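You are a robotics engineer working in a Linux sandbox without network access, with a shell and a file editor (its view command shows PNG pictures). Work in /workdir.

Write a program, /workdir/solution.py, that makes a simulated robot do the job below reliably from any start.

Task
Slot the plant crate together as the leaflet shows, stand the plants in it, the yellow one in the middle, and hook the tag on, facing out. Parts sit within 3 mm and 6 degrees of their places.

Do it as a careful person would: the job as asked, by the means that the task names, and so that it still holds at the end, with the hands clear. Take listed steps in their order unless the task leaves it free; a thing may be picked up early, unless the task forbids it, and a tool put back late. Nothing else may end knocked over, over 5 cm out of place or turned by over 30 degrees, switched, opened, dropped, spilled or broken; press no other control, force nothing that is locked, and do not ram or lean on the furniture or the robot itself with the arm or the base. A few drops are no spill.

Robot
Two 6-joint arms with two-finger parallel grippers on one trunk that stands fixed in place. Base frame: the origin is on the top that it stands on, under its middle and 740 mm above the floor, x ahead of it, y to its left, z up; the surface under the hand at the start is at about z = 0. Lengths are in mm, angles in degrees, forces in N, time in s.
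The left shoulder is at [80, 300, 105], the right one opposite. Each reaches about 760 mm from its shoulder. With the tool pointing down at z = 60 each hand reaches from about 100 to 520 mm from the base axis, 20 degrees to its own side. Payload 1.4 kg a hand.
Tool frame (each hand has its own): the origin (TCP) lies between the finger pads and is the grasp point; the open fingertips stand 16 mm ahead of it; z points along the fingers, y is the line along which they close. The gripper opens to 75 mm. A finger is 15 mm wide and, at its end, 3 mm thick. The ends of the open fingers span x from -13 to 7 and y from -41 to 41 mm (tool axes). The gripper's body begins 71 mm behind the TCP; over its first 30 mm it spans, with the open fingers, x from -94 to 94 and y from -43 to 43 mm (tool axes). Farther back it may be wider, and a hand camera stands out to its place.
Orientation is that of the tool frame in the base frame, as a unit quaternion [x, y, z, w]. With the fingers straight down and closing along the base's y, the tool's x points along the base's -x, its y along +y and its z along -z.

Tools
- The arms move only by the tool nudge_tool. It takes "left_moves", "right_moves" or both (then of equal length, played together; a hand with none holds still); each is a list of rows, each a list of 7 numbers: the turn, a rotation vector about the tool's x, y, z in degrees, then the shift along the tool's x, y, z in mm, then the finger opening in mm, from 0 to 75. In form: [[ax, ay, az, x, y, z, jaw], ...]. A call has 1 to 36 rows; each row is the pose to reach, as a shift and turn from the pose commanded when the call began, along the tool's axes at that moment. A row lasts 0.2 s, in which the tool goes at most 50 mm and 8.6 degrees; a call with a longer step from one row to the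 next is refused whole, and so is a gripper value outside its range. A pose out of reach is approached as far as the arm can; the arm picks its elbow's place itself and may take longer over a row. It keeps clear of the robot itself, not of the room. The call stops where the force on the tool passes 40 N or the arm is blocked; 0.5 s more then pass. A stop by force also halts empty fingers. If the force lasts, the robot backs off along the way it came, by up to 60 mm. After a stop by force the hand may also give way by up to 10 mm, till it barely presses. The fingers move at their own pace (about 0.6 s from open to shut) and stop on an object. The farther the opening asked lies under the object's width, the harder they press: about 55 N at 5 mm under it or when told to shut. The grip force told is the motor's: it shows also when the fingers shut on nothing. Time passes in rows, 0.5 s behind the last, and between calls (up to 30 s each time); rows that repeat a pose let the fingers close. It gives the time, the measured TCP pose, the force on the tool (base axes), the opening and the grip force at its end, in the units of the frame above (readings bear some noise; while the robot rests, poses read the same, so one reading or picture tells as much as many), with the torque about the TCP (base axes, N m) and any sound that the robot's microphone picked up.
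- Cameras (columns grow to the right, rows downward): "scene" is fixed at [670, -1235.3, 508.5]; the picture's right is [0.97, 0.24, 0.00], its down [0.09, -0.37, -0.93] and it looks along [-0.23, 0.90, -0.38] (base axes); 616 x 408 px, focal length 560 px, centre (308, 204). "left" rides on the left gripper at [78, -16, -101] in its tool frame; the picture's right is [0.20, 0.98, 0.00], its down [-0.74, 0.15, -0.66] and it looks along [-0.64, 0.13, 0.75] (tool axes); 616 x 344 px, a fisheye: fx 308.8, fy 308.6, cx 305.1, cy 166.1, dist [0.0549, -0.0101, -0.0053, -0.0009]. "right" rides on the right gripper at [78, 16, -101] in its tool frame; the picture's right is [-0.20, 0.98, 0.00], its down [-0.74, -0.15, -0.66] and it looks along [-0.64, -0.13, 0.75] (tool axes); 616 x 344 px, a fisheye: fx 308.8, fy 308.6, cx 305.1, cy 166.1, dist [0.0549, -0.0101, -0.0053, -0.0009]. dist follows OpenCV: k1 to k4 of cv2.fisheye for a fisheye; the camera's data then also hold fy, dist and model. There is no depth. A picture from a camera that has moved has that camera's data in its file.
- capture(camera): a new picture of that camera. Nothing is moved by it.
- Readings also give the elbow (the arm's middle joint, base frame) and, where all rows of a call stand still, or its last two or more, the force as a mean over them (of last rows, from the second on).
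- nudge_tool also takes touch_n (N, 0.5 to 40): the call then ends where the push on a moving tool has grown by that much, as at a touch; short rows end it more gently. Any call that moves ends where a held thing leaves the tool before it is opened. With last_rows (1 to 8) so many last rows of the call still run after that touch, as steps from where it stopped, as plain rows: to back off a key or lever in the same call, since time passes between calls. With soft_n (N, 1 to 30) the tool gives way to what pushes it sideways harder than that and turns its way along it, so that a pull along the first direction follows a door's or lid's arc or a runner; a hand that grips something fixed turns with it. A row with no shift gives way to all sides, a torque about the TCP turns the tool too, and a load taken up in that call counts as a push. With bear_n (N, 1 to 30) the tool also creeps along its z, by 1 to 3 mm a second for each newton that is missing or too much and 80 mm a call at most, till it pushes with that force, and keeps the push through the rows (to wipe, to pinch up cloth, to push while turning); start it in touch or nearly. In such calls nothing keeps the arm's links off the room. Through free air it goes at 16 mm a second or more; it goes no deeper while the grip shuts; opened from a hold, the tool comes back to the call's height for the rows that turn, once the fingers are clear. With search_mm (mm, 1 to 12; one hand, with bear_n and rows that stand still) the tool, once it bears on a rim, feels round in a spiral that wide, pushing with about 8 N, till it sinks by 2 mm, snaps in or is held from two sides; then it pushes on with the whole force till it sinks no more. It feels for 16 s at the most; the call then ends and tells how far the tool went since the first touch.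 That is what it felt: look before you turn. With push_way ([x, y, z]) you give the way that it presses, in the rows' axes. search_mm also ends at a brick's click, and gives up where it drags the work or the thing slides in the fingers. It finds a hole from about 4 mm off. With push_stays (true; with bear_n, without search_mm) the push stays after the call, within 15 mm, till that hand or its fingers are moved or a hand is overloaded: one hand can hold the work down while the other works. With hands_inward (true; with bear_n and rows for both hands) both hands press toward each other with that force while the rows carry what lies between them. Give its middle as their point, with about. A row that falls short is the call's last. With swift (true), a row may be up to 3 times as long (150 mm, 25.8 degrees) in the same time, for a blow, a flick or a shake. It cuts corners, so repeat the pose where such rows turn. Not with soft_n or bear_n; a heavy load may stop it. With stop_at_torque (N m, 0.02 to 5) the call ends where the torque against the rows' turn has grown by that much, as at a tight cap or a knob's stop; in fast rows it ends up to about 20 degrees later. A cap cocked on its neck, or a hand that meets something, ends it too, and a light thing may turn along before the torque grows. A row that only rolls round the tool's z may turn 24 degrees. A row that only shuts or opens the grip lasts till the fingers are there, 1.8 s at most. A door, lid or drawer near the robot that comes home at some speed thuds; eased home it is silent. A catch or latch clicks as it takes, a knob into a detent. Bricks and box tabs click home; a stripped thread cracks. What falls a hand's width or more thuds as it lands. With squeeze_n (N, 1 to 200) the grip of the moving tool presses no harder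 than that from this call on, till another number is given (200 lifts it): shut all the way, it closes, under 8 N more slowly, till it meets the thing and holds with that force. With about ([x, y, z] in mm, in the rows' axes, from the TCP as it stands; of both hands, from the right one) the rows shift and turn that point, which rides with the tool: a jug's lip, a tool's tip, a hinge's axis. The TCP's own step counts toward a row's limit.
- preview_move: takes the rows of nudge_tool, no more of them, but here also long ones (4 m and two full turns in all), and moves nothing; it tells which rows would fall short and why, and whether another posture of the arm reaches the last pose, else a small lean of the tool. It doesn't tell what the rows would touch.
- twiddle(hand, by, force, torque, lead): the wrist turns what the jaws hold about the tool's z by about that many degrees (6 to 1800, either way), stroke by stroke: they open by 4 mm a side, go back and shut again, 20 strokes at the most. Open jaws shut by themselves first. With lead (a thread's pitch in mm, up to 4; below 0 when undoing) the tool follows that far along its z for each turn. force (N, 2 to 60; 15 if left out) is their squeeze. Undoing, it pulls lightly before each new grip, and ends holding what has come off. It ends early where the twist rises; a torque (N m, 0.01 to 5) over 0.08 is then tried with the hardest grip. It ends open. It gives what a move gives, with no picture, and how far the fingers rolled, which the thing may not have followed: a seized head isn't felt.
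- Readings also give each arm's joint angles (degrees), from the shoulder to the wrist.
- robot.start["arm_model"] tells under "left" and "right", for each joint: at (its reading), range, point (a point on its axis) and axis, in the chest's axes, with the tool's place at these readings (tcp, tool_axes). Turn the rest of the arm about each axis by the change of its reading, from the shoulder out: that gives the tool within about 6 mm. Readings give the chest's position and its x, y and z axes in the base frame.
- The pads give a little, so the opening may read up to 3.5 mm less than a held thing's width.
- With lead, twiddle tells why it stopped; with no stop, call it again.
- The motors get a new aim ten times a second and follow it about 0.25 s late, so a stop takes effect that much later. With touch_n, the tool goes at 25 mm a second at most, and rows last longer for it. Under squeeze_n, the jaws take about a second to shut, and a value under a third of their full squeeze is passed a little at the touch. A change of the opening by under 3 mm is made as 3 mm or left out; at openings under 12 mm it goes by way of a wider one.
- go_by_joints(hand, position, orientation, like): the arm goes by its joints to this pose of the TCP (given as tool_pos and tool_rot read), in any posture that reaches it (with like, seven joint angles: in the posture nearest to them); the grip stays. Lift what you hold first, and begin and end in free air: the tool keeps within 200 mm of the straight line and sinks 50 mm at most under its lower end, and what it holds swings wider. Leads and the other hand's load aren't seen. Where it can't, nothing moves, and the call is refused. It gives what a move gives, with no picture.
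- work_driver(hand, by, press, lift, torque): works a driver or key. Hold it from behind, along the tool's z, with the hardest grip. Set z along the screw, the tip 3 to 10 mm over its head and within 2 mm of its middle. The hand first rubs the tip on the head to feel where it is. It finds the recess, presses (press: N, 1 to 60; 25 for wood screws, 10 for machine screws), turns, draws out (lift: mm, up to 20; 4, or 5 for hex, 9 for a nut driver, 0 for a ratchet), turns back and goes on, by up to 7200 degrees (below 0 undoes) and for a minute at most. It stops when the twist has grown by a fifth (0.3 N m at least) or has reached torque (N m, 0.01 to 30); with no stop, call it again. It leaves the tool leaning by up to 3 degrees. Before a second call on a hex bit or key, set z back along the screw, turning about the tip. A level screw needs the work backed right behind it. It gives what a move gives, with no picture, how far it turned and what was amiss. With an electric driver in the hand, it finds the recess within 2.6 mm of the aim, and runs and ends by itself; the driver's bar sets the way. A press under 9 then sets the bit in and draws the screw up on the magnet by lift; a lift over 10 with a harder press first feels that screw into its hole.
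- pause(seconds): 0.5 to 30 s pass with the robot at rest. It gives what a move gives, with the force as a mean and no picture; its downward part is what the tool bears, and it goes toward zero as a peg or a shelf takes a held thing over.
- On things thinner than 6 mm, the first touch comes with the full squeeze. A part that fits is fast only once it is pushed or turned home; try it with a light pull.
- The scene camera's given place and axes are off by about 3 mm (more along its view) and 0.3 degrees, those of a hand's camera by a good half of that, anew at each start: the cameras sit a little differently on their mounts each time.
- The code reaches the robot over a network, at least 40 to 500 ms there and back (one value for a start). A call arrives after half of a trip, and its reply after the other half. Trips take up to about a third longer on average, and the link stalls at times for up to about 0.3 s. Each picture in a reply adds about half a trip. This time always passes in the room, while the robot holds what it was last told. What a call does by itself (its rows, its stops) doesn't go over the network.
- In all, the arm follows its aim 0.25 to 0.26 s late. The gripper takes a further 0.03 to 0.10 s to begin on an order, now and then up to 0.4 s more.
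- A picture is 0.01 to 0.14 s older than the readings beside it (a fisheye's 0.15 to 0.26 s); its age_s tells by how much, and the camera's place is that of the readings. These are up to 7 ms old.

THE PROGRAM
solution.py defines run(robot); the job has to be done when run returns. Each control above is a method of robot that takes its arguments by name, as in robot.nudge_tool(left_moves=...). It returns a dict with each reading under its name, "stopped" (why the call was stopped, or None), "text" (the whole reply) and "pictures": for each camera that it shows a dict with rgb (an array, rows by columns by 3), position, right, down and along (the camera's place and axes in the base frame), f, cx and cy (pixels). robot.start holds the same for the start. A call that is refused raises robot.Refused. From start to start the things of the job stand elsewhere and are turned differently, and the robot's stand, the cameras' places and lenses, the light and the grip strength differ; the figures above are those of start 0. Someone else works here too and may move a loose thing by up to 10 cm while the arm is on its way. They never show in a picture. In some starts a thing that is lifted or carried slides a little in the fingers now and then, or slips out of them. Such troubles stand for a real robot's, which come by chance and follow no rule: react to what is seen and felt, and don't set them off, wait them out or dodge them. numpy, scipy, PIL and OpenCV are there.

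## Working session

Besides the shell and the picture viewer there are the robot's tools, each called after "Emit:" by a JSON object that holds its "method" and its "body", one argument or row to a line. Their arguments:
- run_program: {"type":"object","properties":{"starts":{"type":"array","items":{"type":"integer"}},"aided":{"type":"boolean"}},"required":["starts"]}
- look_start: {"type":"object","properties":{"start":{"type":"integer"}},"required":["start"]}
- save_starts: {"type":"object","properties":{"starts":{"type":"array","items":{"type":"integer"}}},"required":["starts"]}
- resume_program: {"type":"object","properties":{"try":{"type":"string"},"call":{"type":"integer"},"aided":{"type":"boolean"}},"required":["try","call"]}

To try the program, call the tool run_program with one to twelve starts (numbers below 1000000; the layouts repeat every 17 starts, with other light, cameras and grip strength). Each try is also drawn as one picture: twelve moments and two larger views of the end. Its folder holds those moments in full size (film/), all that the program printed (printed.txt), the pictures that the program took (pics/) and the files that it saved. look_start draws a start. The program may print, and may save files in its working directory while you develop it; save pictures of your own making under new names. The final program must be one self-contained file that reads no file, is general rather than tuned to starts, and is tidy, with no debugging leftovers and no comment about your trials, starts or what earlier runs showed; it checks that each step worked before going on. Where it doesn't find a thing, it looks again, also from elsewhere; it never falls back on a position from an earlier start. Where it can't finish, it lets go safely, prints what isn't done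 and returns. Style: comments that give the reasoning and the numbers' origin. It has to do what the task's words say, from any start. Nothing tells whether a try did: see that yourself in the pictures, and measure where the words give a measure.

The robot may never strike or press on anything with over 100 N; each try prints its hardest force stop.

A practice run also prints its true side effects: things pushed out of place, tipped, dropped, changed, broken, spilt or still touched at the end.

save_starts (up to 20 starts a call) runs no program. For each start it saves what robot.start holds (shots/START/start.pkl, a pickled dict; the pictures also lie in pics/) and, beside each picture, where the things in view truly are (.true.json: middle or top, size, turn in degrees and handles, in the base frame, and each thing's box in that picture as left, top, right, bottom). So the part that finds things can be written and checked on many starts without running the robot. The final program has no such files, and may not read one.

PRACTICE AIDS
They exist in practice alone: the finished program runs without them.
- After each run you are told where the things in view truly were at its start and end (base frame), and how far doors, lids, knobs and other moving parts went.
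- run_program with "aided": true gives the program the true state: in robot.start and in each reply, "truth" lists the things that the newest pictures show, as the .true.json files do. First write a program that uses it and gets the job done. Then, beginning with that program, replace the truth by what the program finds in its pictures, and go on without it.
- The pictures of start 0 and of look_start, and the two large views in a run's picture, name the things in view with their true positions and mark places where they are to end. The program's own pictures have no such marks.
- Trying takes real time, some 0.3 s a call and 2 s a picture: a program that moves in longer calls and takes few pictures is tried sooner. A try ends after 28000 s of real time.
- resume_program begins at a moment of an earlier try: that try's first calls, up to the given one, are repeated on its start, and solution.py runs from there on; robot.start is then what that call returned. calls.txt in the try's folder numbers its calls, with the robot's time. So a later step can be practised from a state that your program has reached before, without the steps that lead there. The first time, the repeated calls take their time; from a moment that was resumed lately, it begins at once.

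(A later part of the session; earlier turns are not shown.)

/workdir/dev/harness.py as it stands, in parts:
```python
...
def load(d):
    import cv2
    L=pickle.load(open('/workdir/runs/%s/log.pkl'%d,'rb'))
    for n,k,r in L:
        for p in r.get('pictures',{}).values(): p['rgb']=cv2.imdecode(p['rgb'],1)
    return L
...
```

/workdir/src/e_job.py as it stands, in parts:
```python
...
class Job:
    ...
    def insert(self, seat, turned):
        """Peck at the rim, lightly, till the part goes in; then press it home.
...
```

```bash
cd /workdir; cat src/c_arm.py
```

```text
# ---------------------------------------------------------------- the arm

JOINTS = [0, 1, 3, 4, 5, 6]  # the third of the seven readings belongs to no joint


class Arm:
    """Kinematics of the right arm; every method also takes stacks of joint angles or poses."""

    def __init__(self, start):
        model = start['arm_model']['right']
        chest = pose(np.array(start['chest axes'], float).T, start['chest position'])
        self.at, self.range = np.array(model['at'])[JOINTS], np.array(model['range'])[JOINTS]
        self.points = apply(chest, np.array(model['point'])[JOINTS])
        self.axes = unit(np.array(model['axis'])[JOINTS] @ chest[:3, :3].T)
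        self.cross = np.array([np.cross(np.eye(3), axis) for axis in self.axes])
        self.tool = chest @ pose(Rotation.from_matrix(np.array(model['tool_axes']).T).as_matrix(), model['tcp'])
        self.base = self.points[0] * (1, 1, 0)

    def links(self, q):
        a = np.radians(q - self.at)[..., None, None]
        R = np.eye(3) + np.sin(a) * self.cross + (1 - np.cos(a)) * (self.cross @ self.cross)
        M = pose(R, self.points - (R @ self.points[..., None])[..., 0])
        for i in range(1, 6):
            M[..., i, :, :] = M[..., i - 1, :, :] @ M[..., i, :, :]
        return M

    def forward(self, q):
        return self.links(q)[..., 5, :, :] @ self.tool

    def inverse(self, T, q=None):
        """Joint angles, elbow up, by damped least squares; NaN where the arm is too short."""
        if q is None:
            wrist = (T @ (-45, 0, -165, 1))[..., :3] - self.base  # where the last two axes meet
            bearing = np.degrees(np.arctan2(wrist[..., 1], wrist[..., 0]))
            roll = (bearing - np.degrees(np.arctan2(-T[..., 0, 1], T[..., 1, 1])) + 180) % 360 - 180
            q = np.stack(np.broadcast_arrays(bearing, 10, 95, 55, 90, roll), -1)
        q = np.broadcast_to(q, T.shape[:-2] + (6,))
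        for _ in range(30):
            M = self.links(q)
            tool = M[..., 5, :, :] @ self.tool
            error = np.concatenate([(T - tool)[..., :3, 3], 200 * np.radians(turn_of(T @ inv(tool)))], -1)
            if np.abs(error).max() < .01:
                break
            axes = (M[..., :3, :3] @ self.axes[..., None])[..., 0]
            points = (M[..., :3, :3] @ self.points[..., None])[..., 0] + M[..., :3, 3]
            J = np.concatenate([np.cross(axes, tool[..., None, :3, 3] - points), 200 * axes], -1)
            step = np.degrees(np.linalg.solve(J @ np.swapaxes(J, -1, -2) + 10 * np.eye(6), J @ error[..., None]))[..., 0]
            q = q + step / np.maximum(1, np.abs(step).max(-1, keepdims=True) / 25)
        return np.where(np.abs(error).max(-1, keepdims=True) < .1, q, np.nan)

    def room(self, q):
        """Degrees left to the nearest joint limit; the elbow counts as ending 15 short of straight."""
        low = self.range[:, 0] + (0, 0, 13, 0, 0, 0)
        return np.nan_to_num(np.minimum(q - low, self.range[:, 1] - q).min(-1), nan=-90)

    def bearing(self, point):
        x, y = (point - self.base)[:2]
        return np.degrees(np.arctan2(y, x))

    def around(self, bearing, radius, z):
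        return self.base + turn([0, 0, bearing]) @ (radius, 0, z)


class Belief:
    """Kalman filter over everything that the readings get wrong or do not tell."""
    OFFSET = slice(0, 6)   # true minus read joint angles; drifts slowly with the posture
    SLOP = slice(6, 12)    # backlash and reading noise; new after every move
    MOUNT = slice(12, 18)  # the camera on its bracket
    GRIP = slice(18, 24)   # the held part in the fingers, in tool axes
    THINGS = 24            # then x, y and yaw of each thing

    def __init__(self, arm, q, things):
        self.arm, self.q, self.grasp = arm, q, np.eye(4)
        self.x = np.zeros(self.THINGS + 3 * things)
        self.P = np.eye(len(self.x))
        # The first joint's offset only turns the whole map, so it can stay near zero.
        self.reset(self.OFFSET, 0, (.2, 1.5, 1.5, 2.5, 3, 3))
        self.reset(self.MOUNT, 0, (1.3, 1.3, 1.8, .15, .15, .15))
        self.moved(q)

    def reset(self, slot, value, spread):
        self.x[slot], self.P[slot, :], self.P[:, slot] = value, 0, 0
        self.loosen(slot, spread)

    def loosen(self, slot, spread):
        self.P[slot, slot] += np.diag(np.square(spread))

    def moved(self, q):
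        way = np.abs(q - self.q)
        self.loosen(self.OFFSET, np.sqrt(np.r_[.0005 * way[0], np.full(5, .0025 * way[1:].sum())]))
        self.reset(self.SLOP, 0, (.15, .1, .1, .15, .15, .15))
        self.q = q

    @property
    def offset(self):
        return self.x[self.OFFSET]

    def tool(self, x=None):
        x = self.x if x is None else x
        return self.arm.forward(self.q + x[..., self.OFFSET] + x[..., self.SLOP])

    def camera(self, x=None):
        x = self.x if x is None else x
        return self.tool(x) @ CAMERA @ twist(x[..., self.MOUNT])

    def in_hand(self, x=None):
        x = self.x if x is None else x
        return twist(x[..., self.GRIP]) @ self.grasp

    def place(self, thing, x=None):
        s = (self.x if x is None else x)[..., thing.slot]
        return pose(turn(s[..., 2:] * UP), s * (1, 1, 0) + thing.z * UP)

    def expect(self, where):
        """Pose in the camera frame of what lies at where(x), its slope in x, and its covariance."""
        states = self.x + .01 * np.vstack([np.zeros(len(self.x)), np.eye(len(self.x))])
        T = inv(self.camera(states)) @ where(states)
        slope = untwist(inv(T[0]) @ T[1:]).T / .01
        return T[0], slope, slope @ self.P @ slope.T + np.diag(np.square([.05] * 3 + [.03] * 3))

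    def update(self, expected, slope, spread, match):
        gain = self.P @ slope.T @ inv(spread)
        self.x = self.x + gain @ untwist(inv(expected) @ match.T)
        self.P = self.P - gain @ (spread - match.covariance) @ gain.T
        self.P = (self.P + self.P.T) / 2


class Hand:
    """Moves the right hand.  Poses given to it are true ones; the command is kept in read terms."""
    # Enough to take up the friction and backlash of the joints that a descent leaves still.
    # Sideways, the swings of the first and the fifth joint nearly cancel at the fingers.
    DITHER = np.array([-.9, 0, 0, 0, -1.5, -1.5])

    def __init__(self, robot, things):
        self.robot, self.arm = robot, Arm(robot.start)
        self.belief = Belief(self.arm, self.arm.at, things)
        self.note(robot.start)
        self.command, self.jaw = self.belief.q, self.width
        self.lag = np.zeros(6)  # command minus joint angles at the end of an eased approach
        self.shunned = []  # poses that have led to trouble

    def note(self, reply):
        read = pose(Rotation.from_quat(reply['right_tool_rot']).as_matrix(), reply['right_tool_pos'])
        self.belief.moved(self.refined(read, np.array(reply['right_joint angles'])[JOINTS]))
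        self.width = reply['right_width']

    def refined(self, read, q):
        """Poses are read more finely than joint angles."""
        better = self.arm.inverse(read, q)
        return q if np.isnan(better).any() else better

    def look(self):
        view = View(self.robot.capture(camera='right')['pictures']['right'], self.width)
        self.belief.q = self.refined(view.read_pose @ inv(CAMERA), self.belief.q)
        return view

    def joints(self, T):
        """Readings at which the tool truly is at T."""
        q = self.arm.inverse(T) - self.belief.offset
        if np.isnan(q).any():
            self.balk(T.reshape(-1, 4, 4)[-1], 'a pose is out of reach')
        return q

    def balk(self, T, why):
        self.shunned.append(T)
        raise Retry(why)

    def play(self, path, jaw=None, **options):
        """One row for each set of joint angles, and one more so that the arm is at rest for a picture."""
        goal = self.arm.forward(path[-1] + self.belief.offset)
        if (self.arm.room(np.array(path)) < -2).any():
            self.balk(goal, 'a pose is out of reach')
        self.jaw = self.jaw if jaw is None else jaw
        path = list(path) + [path[-1]]
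        for first in range(0, len(path), 36):
            part = np.array(path[first:first + 36])
            steps = untwist(inv(self.arm.forward(self.command)) @ self.arm.forward(part))
            rows = np.c_[steps[:, 3:], steps[:, :3], np.full(len(part), self.jaw)]
            try:
                reply = self.robot.nudge_tool(right_moves=rows.tolist(), **options)
            except self.robot.Refused as why:
                self.balk(goal, 'a move was refused: %s' % why)
            self.note(reply)
            if reply['stopped'] or 'out of reach' in reply['text']:
                self.command = self.belief.q  # the command stays about where the tool got to
                self.balk(goal, reply['stopped'] or 'a row fell short')
            self.command = part[-1]

    def rows(self, knots, pace=35.):
        """Joint angles along straight runs from the command through the knots, pace mm a row at most."""
        path, last = [], self.command
        for knot in knots:
            fine = self.arm.forward(np.linspace(last, knot, 21))
            steps = untwist(inv(fine[:-1]) @ fine[1:])
            count = 20 * max(norm(steps[:, :3], axis=1).max() / pace, norm(steps[:, 3:], axis=1).max() / 7.5)
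            path += list(np.linspace(last, knot, int(count) + 2)[1:])
            last = knot
        return path

    def slide(self, shift, pace=8., **options):
        """Straight on by a true shift, whatever the command is ahead of the tool."""
        T = self.arm.forward(self.command + self.belief.offset)
        count = int(norm(shift) / pace) + 1
        self.play(self.joints(shifted(T, np.linspace(0, shift, count + 1)[1:])), **options)

    def ease(self, T, away, lead=(), rest=0):
        """Come in straight from T + away, each joint from the same side every time.

        The joints stick and slip by over a millimetre in small moves, but such an approach
        ends at the same lag behind the command to about 0.3 mm, and the lag can be learnt.
        """
        far = norm(away)
        distances = np.r_[np.arange(far, 14, -7), np.arange(14, -1, -2)]
        line = self.joints(shifted(T, distances[:, None] * unit(away))) + self.lag
        swing = [line[0] + share * self.DITHER for share in (0, 1, 1, .66, .33)]
        self.play(self.rows([*lead, line[0]], 20) + swing + list(line) + rest * [line[-1]])

    def learn(self, reached, gain=1.):
        """Take the lag from the true pose in which the last eased approach ended."""
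        self.lag = np.clip(self.lag + gain * (self.command - self.joints(reached) - self.lag), -2, 2)

    def set_jaw(self, opening, **options):
        self.play([self.command] * 2, opening, **options)

    def relax(self):
        """Take the spring out of the soft joints, so that nothing jumps when the fingers open."""
        self.play(self.rows([self.belief.q], 8))


# ---------------------------------------------------------------- keeping clear

# Points on a finger (x, y outward from the pad, z, radius), then the body, camera and wrist.
FINGER_SKIN = np.array([(x, y, z, 1) for z, plan in {
    15: ((5, 1), (-6, 1)), 0: ((5, 1), (4, 6), (-15, 1)), -15: ((5, 1), (4, 12), (-27, 1)),
    -30: ((5, 1), (4, 18), (-20, 10), (-41, 1)), -46: ((4, 1), (4, 25), (-30, 14), (-64, 2)),
    -60: ((4, 25), (-45, 18), (-90, 4))}.items() for x, y in plan], float)
BODY_SKIN = np.array([(x, y, -86, 15) for x in (-10, -45, -80) for y in (-28, 28)]
                     + [(88, 18, -113, 24), (45, 10, -122, 12), (-45, 0, -125, 38), (-45, 0, -165, 42)], float)
# The arm's own column and the trunk's foot, neck and leaning pole, as solids (x, y, z, half sizes, radius).
TRUNK = [(60, -300, 85, 0, 0, 85, 48), (5, 0, 22, 0, 0, 23, 50), (5, 0, 75, 0, 0, 30, 30)] + [
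    (-20 * i, 0, 100 + 55 * i, 0, 0, 28, 28) for i in range(1, 6)]
CRUISE = 92.  # the lowest point of hand and load travels this high: over the posts, which are 78
OWN_ROOM = 400.  # the hand starts within this radius of its base, so nothing tall stands there


def skin(opening, load=None):
    finger = FINGER_SKIN + (0, opening / 2, 0, 0)
    return np.vstack([finger, finger * (1, -1, 1, 1), BODY_SKIN] + ([] if load is None else [load]))


def lowest(T, points):
    return (apply(T, points[:, :3])[..., 2] - points[:, 3]).min(-1)


class Space:
    """The solids on the table, inside a fence round the work: the leaflet stands just outside it."""

    def __init__(self, hand, bodies, without=()):
        self.arm = arm = hand.arm
        self.offset, self.shunned = hand.belief.offset, hand.shunned
        self.solids = [(np.eye(4), np.array(s, float)) for s in TRUNK]
        corners = [arm.around(a, OWN_ROOM, 0) for a in range(0, 360, 10)]
        for piece, T in bodies:
            corners += list(apply(T, piece.shape.skin()[:, :3]))
            if piece not in without:
                self.solids += [(inv(T), np.array(s)) for s in piece.shape.solids]
        self.fence = ConvexHull(np.array(corners)[:, :2]).equations

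    def gaps(self, T, points, ground=0.):
        """Distance of the hand at the poses T from each solid, from the fence and from the ground."""
        P, radius = apply(T, points[:, :3]).astype(np.float32), points[:, 3].astype(np.float32)
        gaps = []
        for back, s in self.solids:
            d = np.abs(apply(back.astype(np.float32), P) - s[:3].astype(np.float32)) - s[3:6].astype(np.float32)
            side = np.hypot(*np.maximum(d[..., :2], 0).T).T + np.minimum(d[..., :2].max(-1), 0) - s[6]
            gap = np.hypot(np.maximum(side, 0), np.maximum(d[..., 2], 0)) + np.minimum(np.maximum(side, d[..., 2]), 0)
            gaps.append((gap - radius).min(-1))
        # The leaflet leans back, so the fence may do so too.
        outside = (P[..., :2] @ self.fence[:, :2].T + self.fence[:, 2]).max(-1) - .25 * P[..., 2]
        gaps.append((25 - outside - radius).min(-1))
        gaps.append((P[..., 2] - radius).min(-1) - ground)
        return np.stack(gaps, -1)

    def cost(self, T, points):
        """How cramped the poses T are, for the hand and for the joints; infinite where they fail."""
        room = self.arm.room(self.arm.inverse(T) - self.offset)
        cost = np.full(room.shape, np.inf)
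        able = room > 2
        if able.any():
            gaps = self.gaps(T[able], points)
            least = gaps.min(-1)  # the solids are a little too large, so a slight overlap may yet pass
            cost[able] = (np.maximum(15 - room[able], 0) ** 2 / 10 + (np.maximum(12 - gaps, 0) ** 2).sum(-1) / 10
                          + np.where(least < -2, np.inf, 15 * np.maximum(2 - least, 0)))
            for bad in self.shunned:
                cost[able] += 25 * np.exp(-((untwist(inv(bad) @ T[able]) / np.repeat((50, 10), 3)) ** 2).sum(-1))
        return cost

    def above(self, T, points):
        """The nearest pose at cruising height; the wrist only gets there leaning outward or drawn in."""
        if lowest(T, points) >= CRUISE and self.arm.room(self.arm.inverse(T) - self.offset) > 2.5:
            return T
        out = turn([0, 0, self.arm.bearing(T[:3, 3])])
        ways = np.array(list(itertools.product(range(0, 35, 5), (0, 20, 45, 80, 130, 200), (0, 22))))
        poses = pose(turn(-ways[:, :1] * out[:, 1]) @ T[:3, :3], T[:3, 3] - ways[:, 1:2] * out[:, 0])
        poses[:, 2, 3] += np.maximum(CRUISE - lowest(poses, points), 0) + ways[:, 2]
        cost = self.cost(poses, points) + ways @ (.3, .08, .08)
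        if np.isinf(cost.min()):
            raise Retry('no way up to cruising height')
        return poses[cost.argmin()]

    def route(self, start, end, points, rng, ground=0.):
        """Knots of a way in joint space: straight if that is clear, else the best of random detours."""
        ends = self.arm.forward(np.array([start, end]) + self.offset)
        tight = self.gaps(ends, points, ground)
        share = np.linspace(0, 1, 9)[1:, None]

        def cost(vias):
            knots = np.concatenate([np.tile(start, (len(vias), 1, 1)), vias, np.tile(end, (len(vias), 1, 1))], 1)
            q = (knots[:, :-1, None] * (1 - share) + knots[:, 1:, None] * share).reshape(len(vias), -1, 6)
            T = self.arm.forward(q + self.offset)
            # 18 mm of air are wanted, less only near an end that is tighter itself.
            distance = norm(T[..., None, :3, 3] - ends[:, :3, 3], axis=-1)[..., None]
            wanted = np.minimum(18, (tight - 2 + .1 * distance).min(-2))
            short = np.maximum(wanted - self.gaps(T, points, ground), 0).max(-1)
            strain = (short ** 2).mean(1) + 10 * (np.maximum(1.5 - self.arm.room(q), 0) ** 2).mean(1)
            return strain, strain + .01 * norm(np.diff(knots, axis=1), axis=2).sum(1)

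        best = np.linspace(start, end, 4)[1:3]
        strain, least = cost(best[None])
        if strain[0] < .3:
            return [end]
        size = min(norm(end - start) / 40 + .3, 1.5) * np.array([5, 10, 10, 10, 8, 10])
        for scale in 1, 1, .7, .5, .3, .2:
            common = rng.normal(size=(24, 1, 6))
            vias = best + scale * size * (.8 * common + .6 * rng.normal(size=(24, 2, 6)))
            total = cost(vias)[1]
            if total.min() < least:
                best, least = vias[total.argmin()], total.min()
        return [*best, end]
```

```bash
cd /workdir; ls runs | tail -8; tail -30 runs/015_start10/detail.txt; tail -12 runs/015_start10/calls.txt | cut -c1-300
```

```text
014_start3
014_start5
015_start10
015_start4
015_start5
015_start6
015_start8
015_start9
[135]   held n67 0.86 d0 [-0.2  0.1  0.1 -0.2  0.1  0.2] mount [-0.6 -0.2 -0.8] w 23.4 
[135]   see crate floor n425 0.97 d1 [ 427.6 -318.9  -47.5] off [ 0.  -0.  -0.7 -1.9 -1.   0. ] 
[135]  ERR [-1.7, -2.75, -0.06, 16.46] F [1.2, -1.3, 1.7]
[135]   lag [ 3.  1.  2. -1.  2.  4.]
[137]   held n58 0.92 d0 [-0.1  0.1  0.  -0.2 -0.   0.2] mount [-0.6 -0.2 -0.8] w 23.4 
[137]   see crate floor n433 0.97 d0 [ 427.6 -318.8  -47.5] off [ 0.   0.  -0.7 -1.9 -1.  -0. ] 
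[137]  ERR [-0.75, 1.27, -0.0, 13.53] F [1.5, -0.8, -0.1]
[137]   lag [ 4.  0.  1. -2.  3.  5.]
[139]   held n66 0.93 d0 [-0.1  0.1 -0.1 -0.2 -0.1  0.2] mount [-0.6 -0.2 -0.8] w 23.4 
[139]   see crate floor n435 0.97 d0 [ 427.6 -318.6  -47.5] off [ 0.   0.  -0.7 -1.9 -1.  -0. ] 
[139]  ERR [0.57, -0.32, 0.09, 16.27] F [-1.0, -0.1, 0.1]
[139]   lag [ 4. -0.  4. -4.  3.  5.]
[141]   held n49 0.91 d0 [ 0.   0.1 -0.1 -0.2 -0.2  0.2] mount [-0.6 -0.2 -0.8] w 23.4 
[141]   see crate floor n392 0.95 d0 [ 427.7 -318.7  -47.5] off [ 0.   0.  -0.7 -1.9 -1.  -0. ] 
[141]  ERR [0.66, 0.17, 0.08, 5.27] F [-0.5, -0.4, 1.0]
[143]   held n49 0.91 d0 [ 0.   0.1 -0.2 -0.2 -0.3  0.2] mount [-0.7 -0.2 -0.8] w 23.4 
[143]   see crate floor n395 0.94 d0 [ 427.7 -318.6  -47.5] off [ 0.   0.  -0.7 -1.9 -1.  -0. ] 
[143]  ERR [0.78, 0.31, 0.07, 0.22] F [2.6, -1.0, 4.2]
[143] HOME
[147]   see crate floor n675 0.97 d1 [ 427.5 -318.9  -47.5] off [ 0.   0.  -0.7 -1.9 -1.1 -0.1] 
[147]   refit post n78 0.94 d0 [111.7 -44.3  20.    0.1  -0.1  89.5] 
[147] TAKE long slat timber board [ 0.3 60.5] heading -180 tilt 20 t 255.8 cpu 73
[150]   see timber board n581 0.93 d2 [231.8 -68.2 -51.1] off [ 0.   0.  -0.7 -2.1 -0.6 -0.2] 
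[152]   see timber board n615 0.89 d1 [231.8 -68.  -51.1] off [ 0.  -0.1 -0.6 -2.1 -0.4 -0.2] 
[152]   lag [ 3.  4.  2. -3.  1.  3.]
[156]   held n70 0.93 d1 [-1.   0.   1.2  0.  -0.1 -0.1] mount [-0.7 -0.2 -1. ] w 5.2 
[156]  miss [ 0.3  0.4 -0.6  0.3  0.4 -0.1] w 5.2
[157] SAY Trying again: stopped in row 4 (right hand): the held thing left the tool; the commanded pose is now the measured one
[160] SAY Stopped: a long slat has left the fingers.  Not done: long slat, long slat, end slat, end slat, plant, plant, plant, tag.
[161] end t 283.6 cpu 75
150 261.1 s capture
151 267.6 s nudge_tool
152 267.7 s capture
153 269.4 s nudge_tool
154 270.6 s nudge_tool
155 272.0 s nudge_tool
156 272.1 s capture
157 274.3 s nudge_tool
158 275.9 s nudge_tool
159 281.8 s nudge_tool
160 281.9 s capture
161 283.6 s nudge_tool
```

View /workdir/runs/015_start10/film.png

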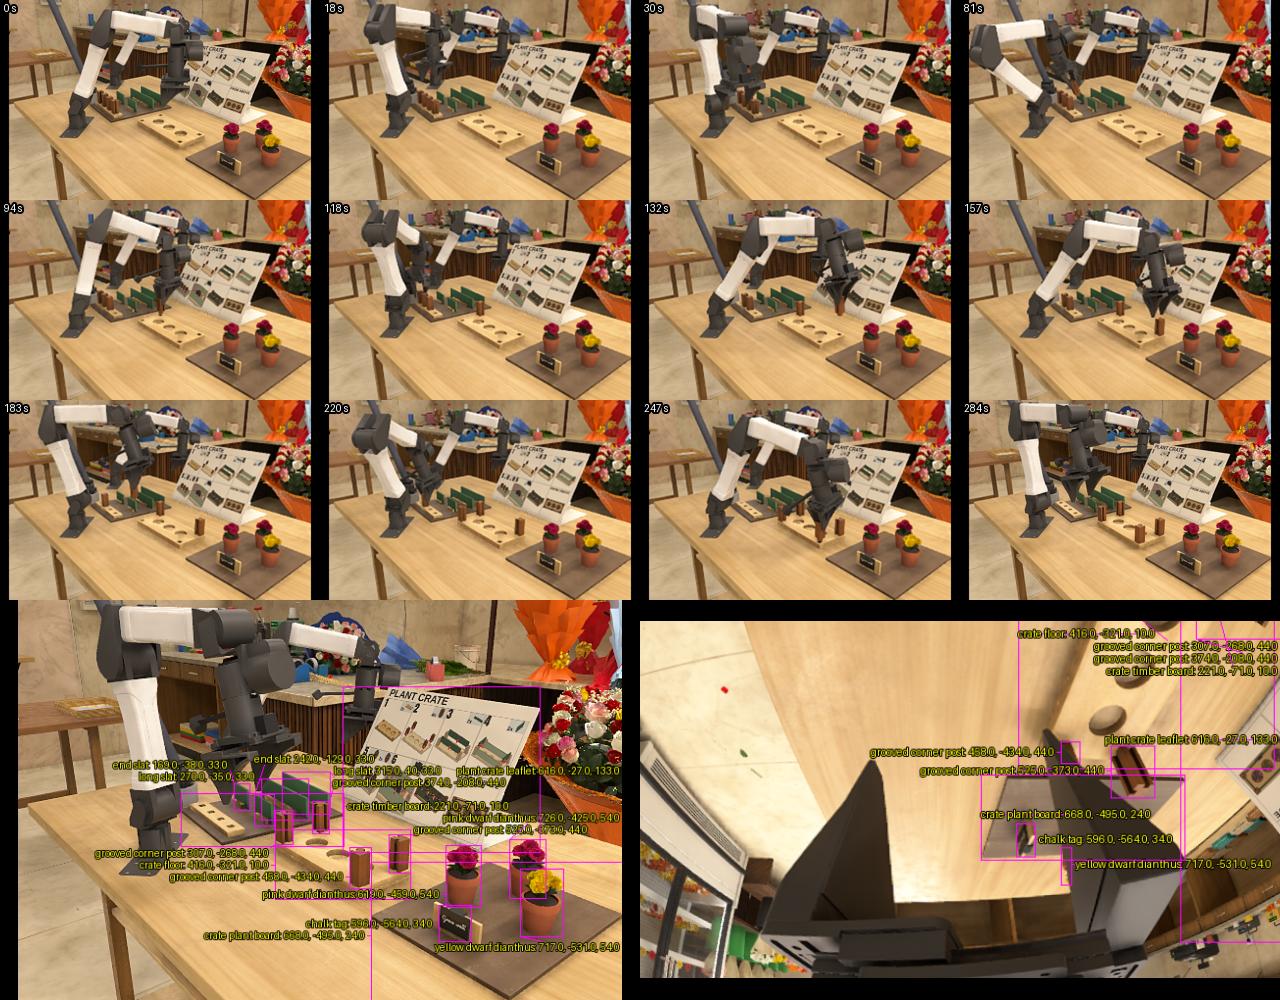

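```bash
cd /workdir; cat > dev/show.py <<'E'
import sys; sys.path.insert(0,'/workdir/dev')
import harness as H, numpy as np
L=H.load(sys.argv[1])
for i in range(int(sys.argv[2]),min(len(L),int(sys.argv[3])+1)):
    n,k,r=L[i]
    kk={a:(len(b) if a.endswith('moves') else b) for a,b in k.items()}
    last=np.round(k['right_moves'][-1],1).tolist() if 'right_moves' in k else ''
    print(i,n,kk,last,'->',r.get('time'),r.get('right_tool_pos'),'w',r.get('right_width'),'g',r.get('right_gripper_force'),'F',r.get('right_contact_force'),r.get('stopped'))
    if len(sys.argv)>4: print(r['text'])
E
python3 dev/show.py 015_start10 150 161; python3 dev/show.py 015_start10 157 157 1 | cut -c1-400; cat dev/slips.py; cat src/a_shapes.py
```

```text
150 capture {'camera': 'right'}  -> None None w None g None F None None
151 nudge_tool {'right_moves': 28} [-4.6, -0.1, 1.8, 5.7, 5.3, 62.3, 30.0] -> 267.6 [308.6, -87.9, 48.8] w 30.4 g 0.0 F [0.7, -1.0, 1.2] None
152 capture {'camera': 'right'}  -> None None w None g None F None None
153 nudge_tool {'right_moves': 3, 'squeeze_n': 200} [-0.0, 0.0, -0.0, -0.0, 0.0, 0.0, 0.0] -> 269.4 [308.4, -88.0, 47.5] w 5.2 g 50.1 F [-0.8, -0.2, 0.6] None
154 nudge_tool {'right_moves': 3} [-0.0, 0.0, -0.0, -0.0, 0.0, 0.0, 0.0] -> 270.6 [308.4, -88.0, 47.5] w 5.2 g 49.8 F [-0.6, -1.0, 0.1] None
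155 nudge_tool {'right_moves': 4} [0.0, 0.0, -0.0, -7.2, 0.7, -20.7, 0.0] -> 272.0 [307.4, -88.2, 63.6] w 5.2 g 49.8 F [0.8, -0.6, -3.7] None
156 capture {'camera': 'right'}  -> None None w None g None F None None
157 nudge_tool {'right_moves': 5} [4.7, -0.2, -1.6, -20.9, 2.1, -60.3, 0.0] -> 274.3 [308.9, -87.6, 125.2] w 0.0 g 35.1 F [-0.6, -0.8, -0.6] stopped in row 4 (right hand): the held thing left the tool; the commanded pose is now the measured one
158 nudge_tool {'right_moves': 4} [18.9, -0.8, -6.5, 0.1, -0.8, 0.7, 0.0] -> 275.9 [309.9, -86.5, 124.6] w 0.0 g 34.9 F [1.8, 2.2, 1.2] None
159 nudge_tool {'right_moves': 20} [31.0, 26.9, 126.5, 142.7, 117.9, -137.6, 0.0] -> 281.8 [314.9, -313.5, 156.0] w 0.0 g 35.2 F [0.0, 0.3, 0.3] None
160 capture {'camera': 'right'}  -> None None w None g None F None None
161 nudge_tool {'right_moves': 5} [6.4, 7.0, 26.3, 32.0, -107.5, -32.0, 75.0] -> 283.6 [266.6, -420.6, 176.0] w 74.9 g 0.1 F [0.5, 0.0, -0.3] None
157 nudge_tool {'right_moves': 5} [4.7, -0.2, -1.6, -20.9, 2.1, -60.3, 0.0] -> 274.3 [308.9, -87.6, 125.2] w 0.0 g 35.1 F [-0.6, -0.8, -0.6] stopped in row 4 (right hand): the held thing left the tool; the commanded pose is now the measured one
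time: 274.3
left_tool_pos: [397.6, 296.2, 108.2]
left_tool_rot: [0.0, 1.0, -0.004, -0.006]
left_contact_force: [-0.4, 0.1, 0.4]
left_moment: [0.0, 0.0, -0.01]
left_width: 74.9
left_gripper_force: 0.0
left_joint angles: [0.4, 25.1, 0.0, 77.8, 77.8, 89.6, 0.4]
left_elbow: [192.0, 299.0, 344.0]
right_tool_pos: [308.9, -87.6, 125.2]
right_tool_rot: [0.889, -0.426, -0.144, -0.087]
right_contact_force: [-0.6, -0.8, -0.6]
right_moment: [0.0, 0.01, 0.0]
right_width: 0.0
right_gripper_force: 35.1
right_joint angles: [38.1, 10.4, 0.0, 92.0, 76.0, 70.7, -90.4]
right_elbow: [112.9, -258.1, 365.0]
right joints allow a turn about the tool's z of: [220.0, -20.0]
chest position: [0.1, -0.1, 105.0]
chest axes: [[1.0, 0.0, 0.0], [0.0, 1.0, 0.0], [0.0, 0.0, 1.0]]
stopped in row 4 (right hand): the held thing left the tool; the commanded pose is now the measured one
import sys,re,numpy as np
for d in sys.argv[1:]:
    prev=None; out=[]
    for l in open(d+'/detail.txt'):
        m=re.match(r'\[(\d+)\] TAKE (\w+)',l)
        if m: prev=None; kind=m[2]; first=None
        m=re.match(r'\[(\d+)\]\s+held n(\d+) ([\d.]+) d\d+ \[([^\]]*)\]',l)
        if m and 'FAIL' not in l:
            v=np.array(m[4].split(),float)
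            if prev is None:
                if abs(v).max()>3: out.append('%s %s first %s'%(m[1],kind,v[[0,2,4]]))
            elif abs(v-prev).max()>1.5: out.append('%s %s %s'%(m[1],kind,np.round(v-prev,1)[[0,2,4]]))
            prev=v
        elif m and int(m[2])>25: out.append('%s %s FAIL n%s %s'%(m[1],kind,m[2],m[3]))
    print(d,'; '.join(out))
"""Slot the plant crate together, stand the plants in it and hook the tag on.

The right arm does all of it; the left one stays where it is, clear of the leaflet.
The joint readings are degrees off while the joinery has 0.75 mm of play, so every
fit is made by the hand camera: outlines of the kit's parts are matched to the
picture, and a Kalman filter keeps the arm's errors, the places of the things and
the seat of the held part in the fingers.  Lengths are in mm, angles in degrees.
"""
import contextlib
import functools
import itertools
from dataclasses import dataclass

import cv2
import numpy as np
from scipy.linalg import block_diag
from scipy.optimize import least_squares
from scipy.spatial import ConvexHull, cKDTree
from scipy.spatial.transform import Rotation


class Retry(Exception):
    """The step at hand has to be planned anew."""


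class Moved(Retry):
    """A thing is not where the map has it."""

    def __init__(self, thing):
        super().__init__('the %s is not where it was' % thing.name)
        self.thing = thing


class GiveUp(Exception):
    """The job cannot be finished."""


# ---------------------------------------------------------------- poses (4 x 4)

inv = np.linalg.inv
norm = np.linalg.norm
UP = np.array([0., 0., 1.])


def pose(rotation=np.eye(3), position=(0, 0, 0)):
    position = np.asarray(position, float)
    T = np.zeros(np.broadcast_shapes(rotation.shape[:-2], position.shape[:-1]) + (4, 4))
    T[..., :3, :3], T[..., :3, 3], T[..., 3, 3] = rotation, position, 1
    return T


def turn(vector):
    vector = np.asarray(vector, float)
    matrices = Rotation.from_rotvec(vector.reshape(-1, 3), degrees=True).as_matrix()
    return matrices.reshape(vector.shape + (3,))


def turn_of(T):
    vectors = Rotation.from_matrix(T[..., :3, :3].reshape(-1, 3, 3)).as_rotvec(degrees=True)
    return vectors.reshape(T.shape[:-2] + (3,))


def twist(v):
    """Pose from a shift and a rotation vector."""
    return pose(turn(v[..., 3:]), v[..., :3])


def untwist(T):
    return np.concatenate([T[..., :3, 3], turn_of(T)], -1)


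def flat(x=0., y=0., yaw=0., z=0.):
    return pose(turn([0, 0, yaw]), (x, y, z))


def yaw_of(T):
    return np.degrees(np.arctan2(T[1, 0], T[0, 0]))


def shifted(T, shift):
    return pose(position=shift) @ T


def backed(T, distance):
    """The tool pose drawn back along its fingers."""
    return T @ flat(z=-distance)


def aim(position, heading, tilt):
    """Tool pose that closes level, its fingers tilted from straight down toward the heading."""
    return pose(turn([0, 0, heading]) @ turn([0, -tilt, 0]) @ np.diag([-1., 1, -1]), position)


def apply(T, points):
    return np.asarray(points) @ np.swapaxes(T[..., :3, :3], -1, -2) + T[..., None, :3, 3]


def unit(v):
    return v / (norm(v, axis=-1, keepdims=True) + 1e-12)


# ---------------------------------------------------------------- the kit
# All sizes were measured on the kit with the hand camera.

class Shape:
    """Edge samples to match in pictures, boxes that hide edges, and solids to keep clear of."""

    def __init__(self, is_round=False):
        self.points, self.tangents, self.bevels = np.zeros((3, 0, 3))
        self.line, self.weight = np.zeros(0, int), np.zeros(0)
        self.boxes, self.solids, self.is_round = [], [], is_round

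    def add(self, points, tangents, weight=1., bevel=(0, 0, 0)):
        """The bevel leads from the axis of a rounded edge out to where a sharp one would be."""
        self.points = np.vstack([self.points, points])
        self.tangents = np.vstack([self.tangents, tangents])
        self.bevels = np.vstack([self.bevels, np.tile(bevel, (len(points), 1))])
        self.line = np.r_[self.line, np.full(len(points), self.line.max(initial=0) + 1)]
        self.weight = np.r_[self.weight, np.full(len(points), weight)]

    def edge(self, a, b, weight=1., count=None, bevel=(0, 0, 0)):
        a, b = np.array(a, float), np.array(b, float)
        length = norm(b - a)
        count = count or max(3, round(length / (1.5 if length < 30 else 3)))
        end = min(1 / length, .2)  # corners are blurred in the picture
        along = end + (1 - 2 * end) * (np.arange(count) + .5) / count
        self.add(a + along[:, None] * (b - a), np.tile(unit(b - a), (count, 1)), weight, bevel)

    def loop(self, corners, z, weight=1., count=None):
        for a, b in zip(corners, np.roll(corners, -1, 0)):
            self.edge((*a, z), (*b, z), weight, count)

    def prism(self, corners, low, high, weight=1., count=None):
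        self.loop(corners, low, weight, count)
        self.loop(corners, high, weight, count)
        for corner in corners:
            self.edge((*corner, low), (*corner, high), weight)

    def arc(self, x, z, radius, first=0, last=354, count=60):
        a = np.radians(np.linspace(first, last, count))
        self.add(np.c_[x + radius * np.cos(a), radius * np.sin(a), np.full(count, z)],
                 np.c_[-np.sin(a), np.cos(a), np.zeros(count)])

    def box(self, x0, x1, y0, y1, z0, z1):
        self.boxes.append([[x0, y0, z0], [x1, y1, z1]])

    def solid(self, x, y, length, width, low, high, radius=0.):
        self.solids.append([x, y, (low + high) / 2, length / 2, width / 2, (high - low) / 2, radius])

    def block(self, x, y, length, width, low, high, weight=1.):
        self.prism(rectangle(x, y, length, width), low, high, weight)
        self.box(x - length / 2, x + length / 2, y - width / 2, y + width / 2, low, high)
        self.solid(x, y, length, width, low, high)

    def skin(self):
        """Points (x, y, z, radius) that stand for the shape while it is carried."""
        x, y, z, dx, dy, dz, radius = self.solids[0]
        if self.is_round:
            plan = [(radius * np.cos(a), radius * np.sin(a)) for a in np.arange(8) * np.pi / 4]
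        else:
            plan = itertools.product(np.linspace(-dx, dx, 2 + int(dx / 15)), (-dy, dy))
        return np.array([(x + a, y + b, z + c, 0) for a, b in plan for c in (-dz, 0, dz)])


def rectangle(x, y, length, width):
    return np.array([(-1, -1), (1, -1), (1, 1), (-1, 1)]) * (length / 2, width / 2) + (x, y)


FLOOR_TOP, BOARD_TOP = 20., 8.
MORTISES = [(112, 45, 180), (112, -45, 90), (-112, 45, -90), (-112, -45, 0)]  # x, y, post's yaw
POT_HOLES, POT_HOLE_BOTTOM = (-66, 66, 0), 8.
POST_HEIGHT, TENON, SLAT_HEIGHT = 58., 11., 50.
GROOVE_OFFSET = -2.5  # of a groove's middle from the post's, toward the outside of the crate
TAG_ON_STAND = flat(0, -100, 0, 48)


def floor_shape():
    s = Shape()
    s.block(0, 0, 252, 118, 0, FLOOR_TOP, .3)  # rounded and pale like the table: counts less
    for x, y, _ in MORTISES:
        s.loop(rectangle(x, y, 14.5, 14.5), FLOOR_TOP, count=8)
    for x in POT_HOLES:
        s.arc(x, FLOOR_TOP, 22)
    return s


def post_shape():
    """Origin in the middle of the shoulder; the grooves, 7.5 wide and 6 deep, open to +x and +y."""
    s = Shape()
    h, e, a, b = 11.9, 5.9, GROOVE_OFFSET - 3.75, GROOVE_OFFSET + 3.75
    s.prism(np.array([(-h, -h), (h, -h), (h, a), (e, a), (e, b), (h, b),
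                      (h, h), (b, h), (b, e), (a, e), (a, h), (-h, h)]), 0, POST_HEIGHT, count=6)
    for plan in (-h, h, -h, a), (-h, a, -h, h), (-h, e, -h, e), (b, h, b, h):
        s.box(*plan, 0, POST_HEIGHT)
    s.loop(rectangle(0, 0, 13, 13), -TENON, count=8)
    for corner in rectangle(0, 0, 13, 13):
        s.edge((*corner, -TENON), (*corner, 0))
    s.box(-6.5, 6.5, -6.5, 6.5, -TENON, 1)
    s.solid(0, 0, 24, 24, -TENON, POST_HEIGHT)
    return s


def slat_shape(length):
    """Origin in the middle of the lower edge; the long edges are rounded, the ends cut square."""
    s = Shape()
    x, r = length / 2, 1.3
    for side in -1, 1:
        for z, out in (0, -r), (SLAT_HEIGHT, r):
            s.edge((-x, 3 * side, z), (x, 3 * side, z), bevel=(0, r * side, out))
            s.edge((x * side, -2.5, z), (x * side, 2.5, z), count=6)
        for y in -3, 3:
            s.edge((x * side, y, r), (x * side, y, SLAT_HEIGHT - r))
    s.box(-x, x, -3, 3, 0, SLAT_HEIGHT)
    s.solid(0, 0, length, 6, 0, SLAT_HEIGHT)
    return s


@functools.cache
def pot_shape(far=200., high=150.):
    """Origin under the pot; the outline is the one seen from (-far, 0, high)."""
    s = Shape(is_round=True)
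    # The flanks lie where the sight lines touch the cone and the band that tops it.
    cone, band = np.degrees(np.arccos(np.clip([-(19 + .145 * high) / far, -26.4 / far], -.95, .95)))
    for side in 1, -1:
        s.edge(turn([0, 0, side * cone]) @ (19, 0, 0), turn([0, 0, side * cone]) @ (23.9, 0, 34), count=20)
        s.edge(turn([0, 0, side * band]) @ (26.4, 0, 38), turn([0, 0, side * band]) @ (26.4, 0, 50), count=6)
    s.arc(0, 0, 19, *((cone + 8, 352 - cone, 20) if high > -10 else (0, 351, 40)))
    s.arc(0, 38, 26.4, band + 5, 355 - band, 24)
    if high < 60:
        s.arc(0, 50, 26.4, band + 5, 355 - band, 24)
    else:  # from above the rim shows against the soil, and at its sides
        s.arc(0, 50, 23.3, 95, 265, 30)
        s.arc(0, 50, 26.4, 70, band, 6)
        s.arc(0, 50, 26.4, 360 - band, 290, 6)
        share = (38 - s.points[:, 2:]) / (high - s.points[:, 2:])
        under_band = norm((s.points + share * ((-far, 0, high) - s.points))[:, :2], axis=1) < 26.9
        s.weight[under_band & (s.points[:, 2] < 37)] = 0
    for top in 10, 24:
        s.box(0, 12, -16 - .145 * top, 16 + .145 * top, top - 9, 50)
    s.box(0, 12, -24, 24, 36, 49)
    s.box(-15, 15, -22, 22, 55, 90)  # the flowers
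    s.solid(0, 0, 0, 0, 0, 91, 26.5)
    return s


def tag_shape():
    """Origin under the middle of the hook's bridge; the writing faces -y."""
    s = Shape()
    s.loop(np.array([(-25, -7), (25, -7), (25, -4), (12, -4),
                     (12, 7), (-12, 7), (-12, -4), (-25, -4)]), 3, count=8)
    for y, width, low in (-5.5, 50, -31), (5.5, 24, -12):  # the plate and the hook's leg
        s.loop(rectangle(0, y, width, 3), low, count=8)
        for corner in rectangle(0, y, width, 3):
            s.edge((*corner, low), (*corner, 3))
        s.box(-width / 2, width / 2, y - 1.5, y + 1.5, low, 3)
    s.box(-12, 12, -7, 7, 0, 3)
    s.solid(0, 0, 50, 14, -31, 3)
    return s


POST_SOCKETS = [flat(x, -110, yaw, 20) for x, yaw in ((-78, 0), (-26, 90), (26, 90), (78, 0))]
LONG_HOLDERS = [flat(0, y, 0, BOARD_TOP) for y in (60, 120)]
END_HOLDERS = [flat(x, -20, 0, BOARD_TOP) for x in (-58, 58)]


def rack_shape():
    """The board that holds the timber."""
    s = Shape()
    s.block(0, 0, 240, 300, 0, BOARD_TOP, .4)
    s.block(0, -110, 210, 40, BOARD_TOP, 20, .5)
    for holders, length in (LONG_HOLDERS, 140), (END_HOLDERS, 50):
        for holder, side in itertools.product(holders, (-7.6, 7.6)):
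            s.block(holder[0, 3], holder[1, 3] + side, length, 8.2, BOARD_TOP, 19.5, .3)
    return s


def tray_shape():
    """The board that holds the plants, with the tag's stand."""
    s = Shape()
    s.block(0, 0, 240, 300, 0, BOARD_TOP, .4)
    s.block(*TAG_ON_STAND[:2, 3], 80, 6, BOARD_TOP, TAG_ON_STAND[2, 3])
    return s


@dataclass(eq=False)
class Kind:
    """How one kind of part is taken and fitted."""
    name: str
    shape: Shape
    width: float       # between the fingers
    opening: float     # of the fingers on the way in
    release: float     # of the fingers when letting go
    squeeze: float     # N
    grasps: list       # (tool pose on the part, cost)
    yaws: tuple        # turns that leave the part looking the same
    run_in: float      # the fingers are clear of the part this far back along the tool
    lift: float        # the part is free of its holder this far up
    rims: tuple        # the part meets a rim of its seat this far above home
    foot: float        # height on the part of the face that meets the rim
    play: tuple        # at the rim: along x, along y, and half the length that has to go in
    doubt: tuple       # how far the camera may misjudge x, y and yaw
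    slack: tuple       # how far the part may stray in its seat: shift and turn


def grasps(x, z, headings, tilts, best):
    """The camera sees most of the work at the best tilt, so others cost a little."""
    return [(aim((x, 0, z), h, t), abs(t - best) / 10) for h in headings for t in tilts]


POST = Kind('post', post_shape(), 24, 44, 38, 200,
            grasps(0, 44, (0, 90, 180, 270), range(5, 50, 5), 15), (0,),
            45, 25, (TENON,), -TENON, (.75, .75, 0), (.6, .3, 0), (.6, .6, .1, .15, .15, 2))
LONG = Kind('long slat', slat_shape(210), 6, 30, 22, 200,
            grasps(-62, 42, (0,), range(0, 40, 5), 15), (0, 180),
            35, 22, (POST_HEIGHT,), 0, (1, .75, 105), (.8, .3, .2), (.7, .6, .1, .7, .05, .25))
END = Kind('end slat', slat_shape(76), 6, 30, 20, 200,
           grasps(0, 42, (0,), range(5, 55, 5), 15), (0, 180),
           40, 25, (POST_HEIGHT,), 0, (1, .75, 38), (.8, .3, .3), (.7, .6, .1, .7, .1, .6))
# A plant is taken by the band under its rim, and gently; the farthest ones need the fingertips.
POT = Kind('plant', pot_shape(), 53, 75, 62, 10,
           [(backed(aim((-3, 0, 55 - t / 9), 0, t), short), abs(t - 20) / 10 + short)
            for short in (0, 6) for t in (*range(10, 50, 5), *range(50, 66, 3))],
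           tuple(range(0, 360, 15)), 70, 25, (12,), 0, (2.5, 2.5, 0), (1, 1, 0), (1.5, 1.5, .3, .7, .7, .01))
# The tag is held by the fingertips, as one of them has to pass between the slat and the flowers.
TAG = Kind('tag', tag_shape(), 14, 34, 20, 15,
           [(backed(T, 8) @ flat(x=x), cost + x / 2) for x in (0, 5)
            for T, cost in grasps(0, 0, (0, 180), np.arange(20, 56, 2.5), 25)], (0,),
           35, 42, (31, 12), -12, (2, 1, 12), (.5, .5, .5), (1.5, .7, .2, 1.5, .3, 1.5))


class Piece:
    """A shape and its pose on the thing that bears it."""

    def __init__(self, shape, at=np.eye(4), kind=None):
        self.shape, self.kind = shape, kind
        self.settle(at)

    def settle(self, at):
        self.at = self.rest = at

    def likely(self):
        """Where it was seen last, but standing as gravity makes it."""
        stray = inv(self.rest) @ self.at
        return self.rest @ flat(*np.clip(stray[:2, 3], -3, 3), yaw_of(stray))


class Thing:
    """Pieces that stand level and move together; slot is their place in the filter's state."""

    def __init__(self, name, slot, pieces):
        self.name, self.slot, self.pieces = name, slot, pieces
        self.z, self.known = 0., False

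    def of(self, kind):
        return [p for p in self.pieces if p.kind is kind]

    @property
    def ample(self):
        """So many edge samples tell the thing from a chance match."""
        return 40 if self.pieces[0].kind else 100
```

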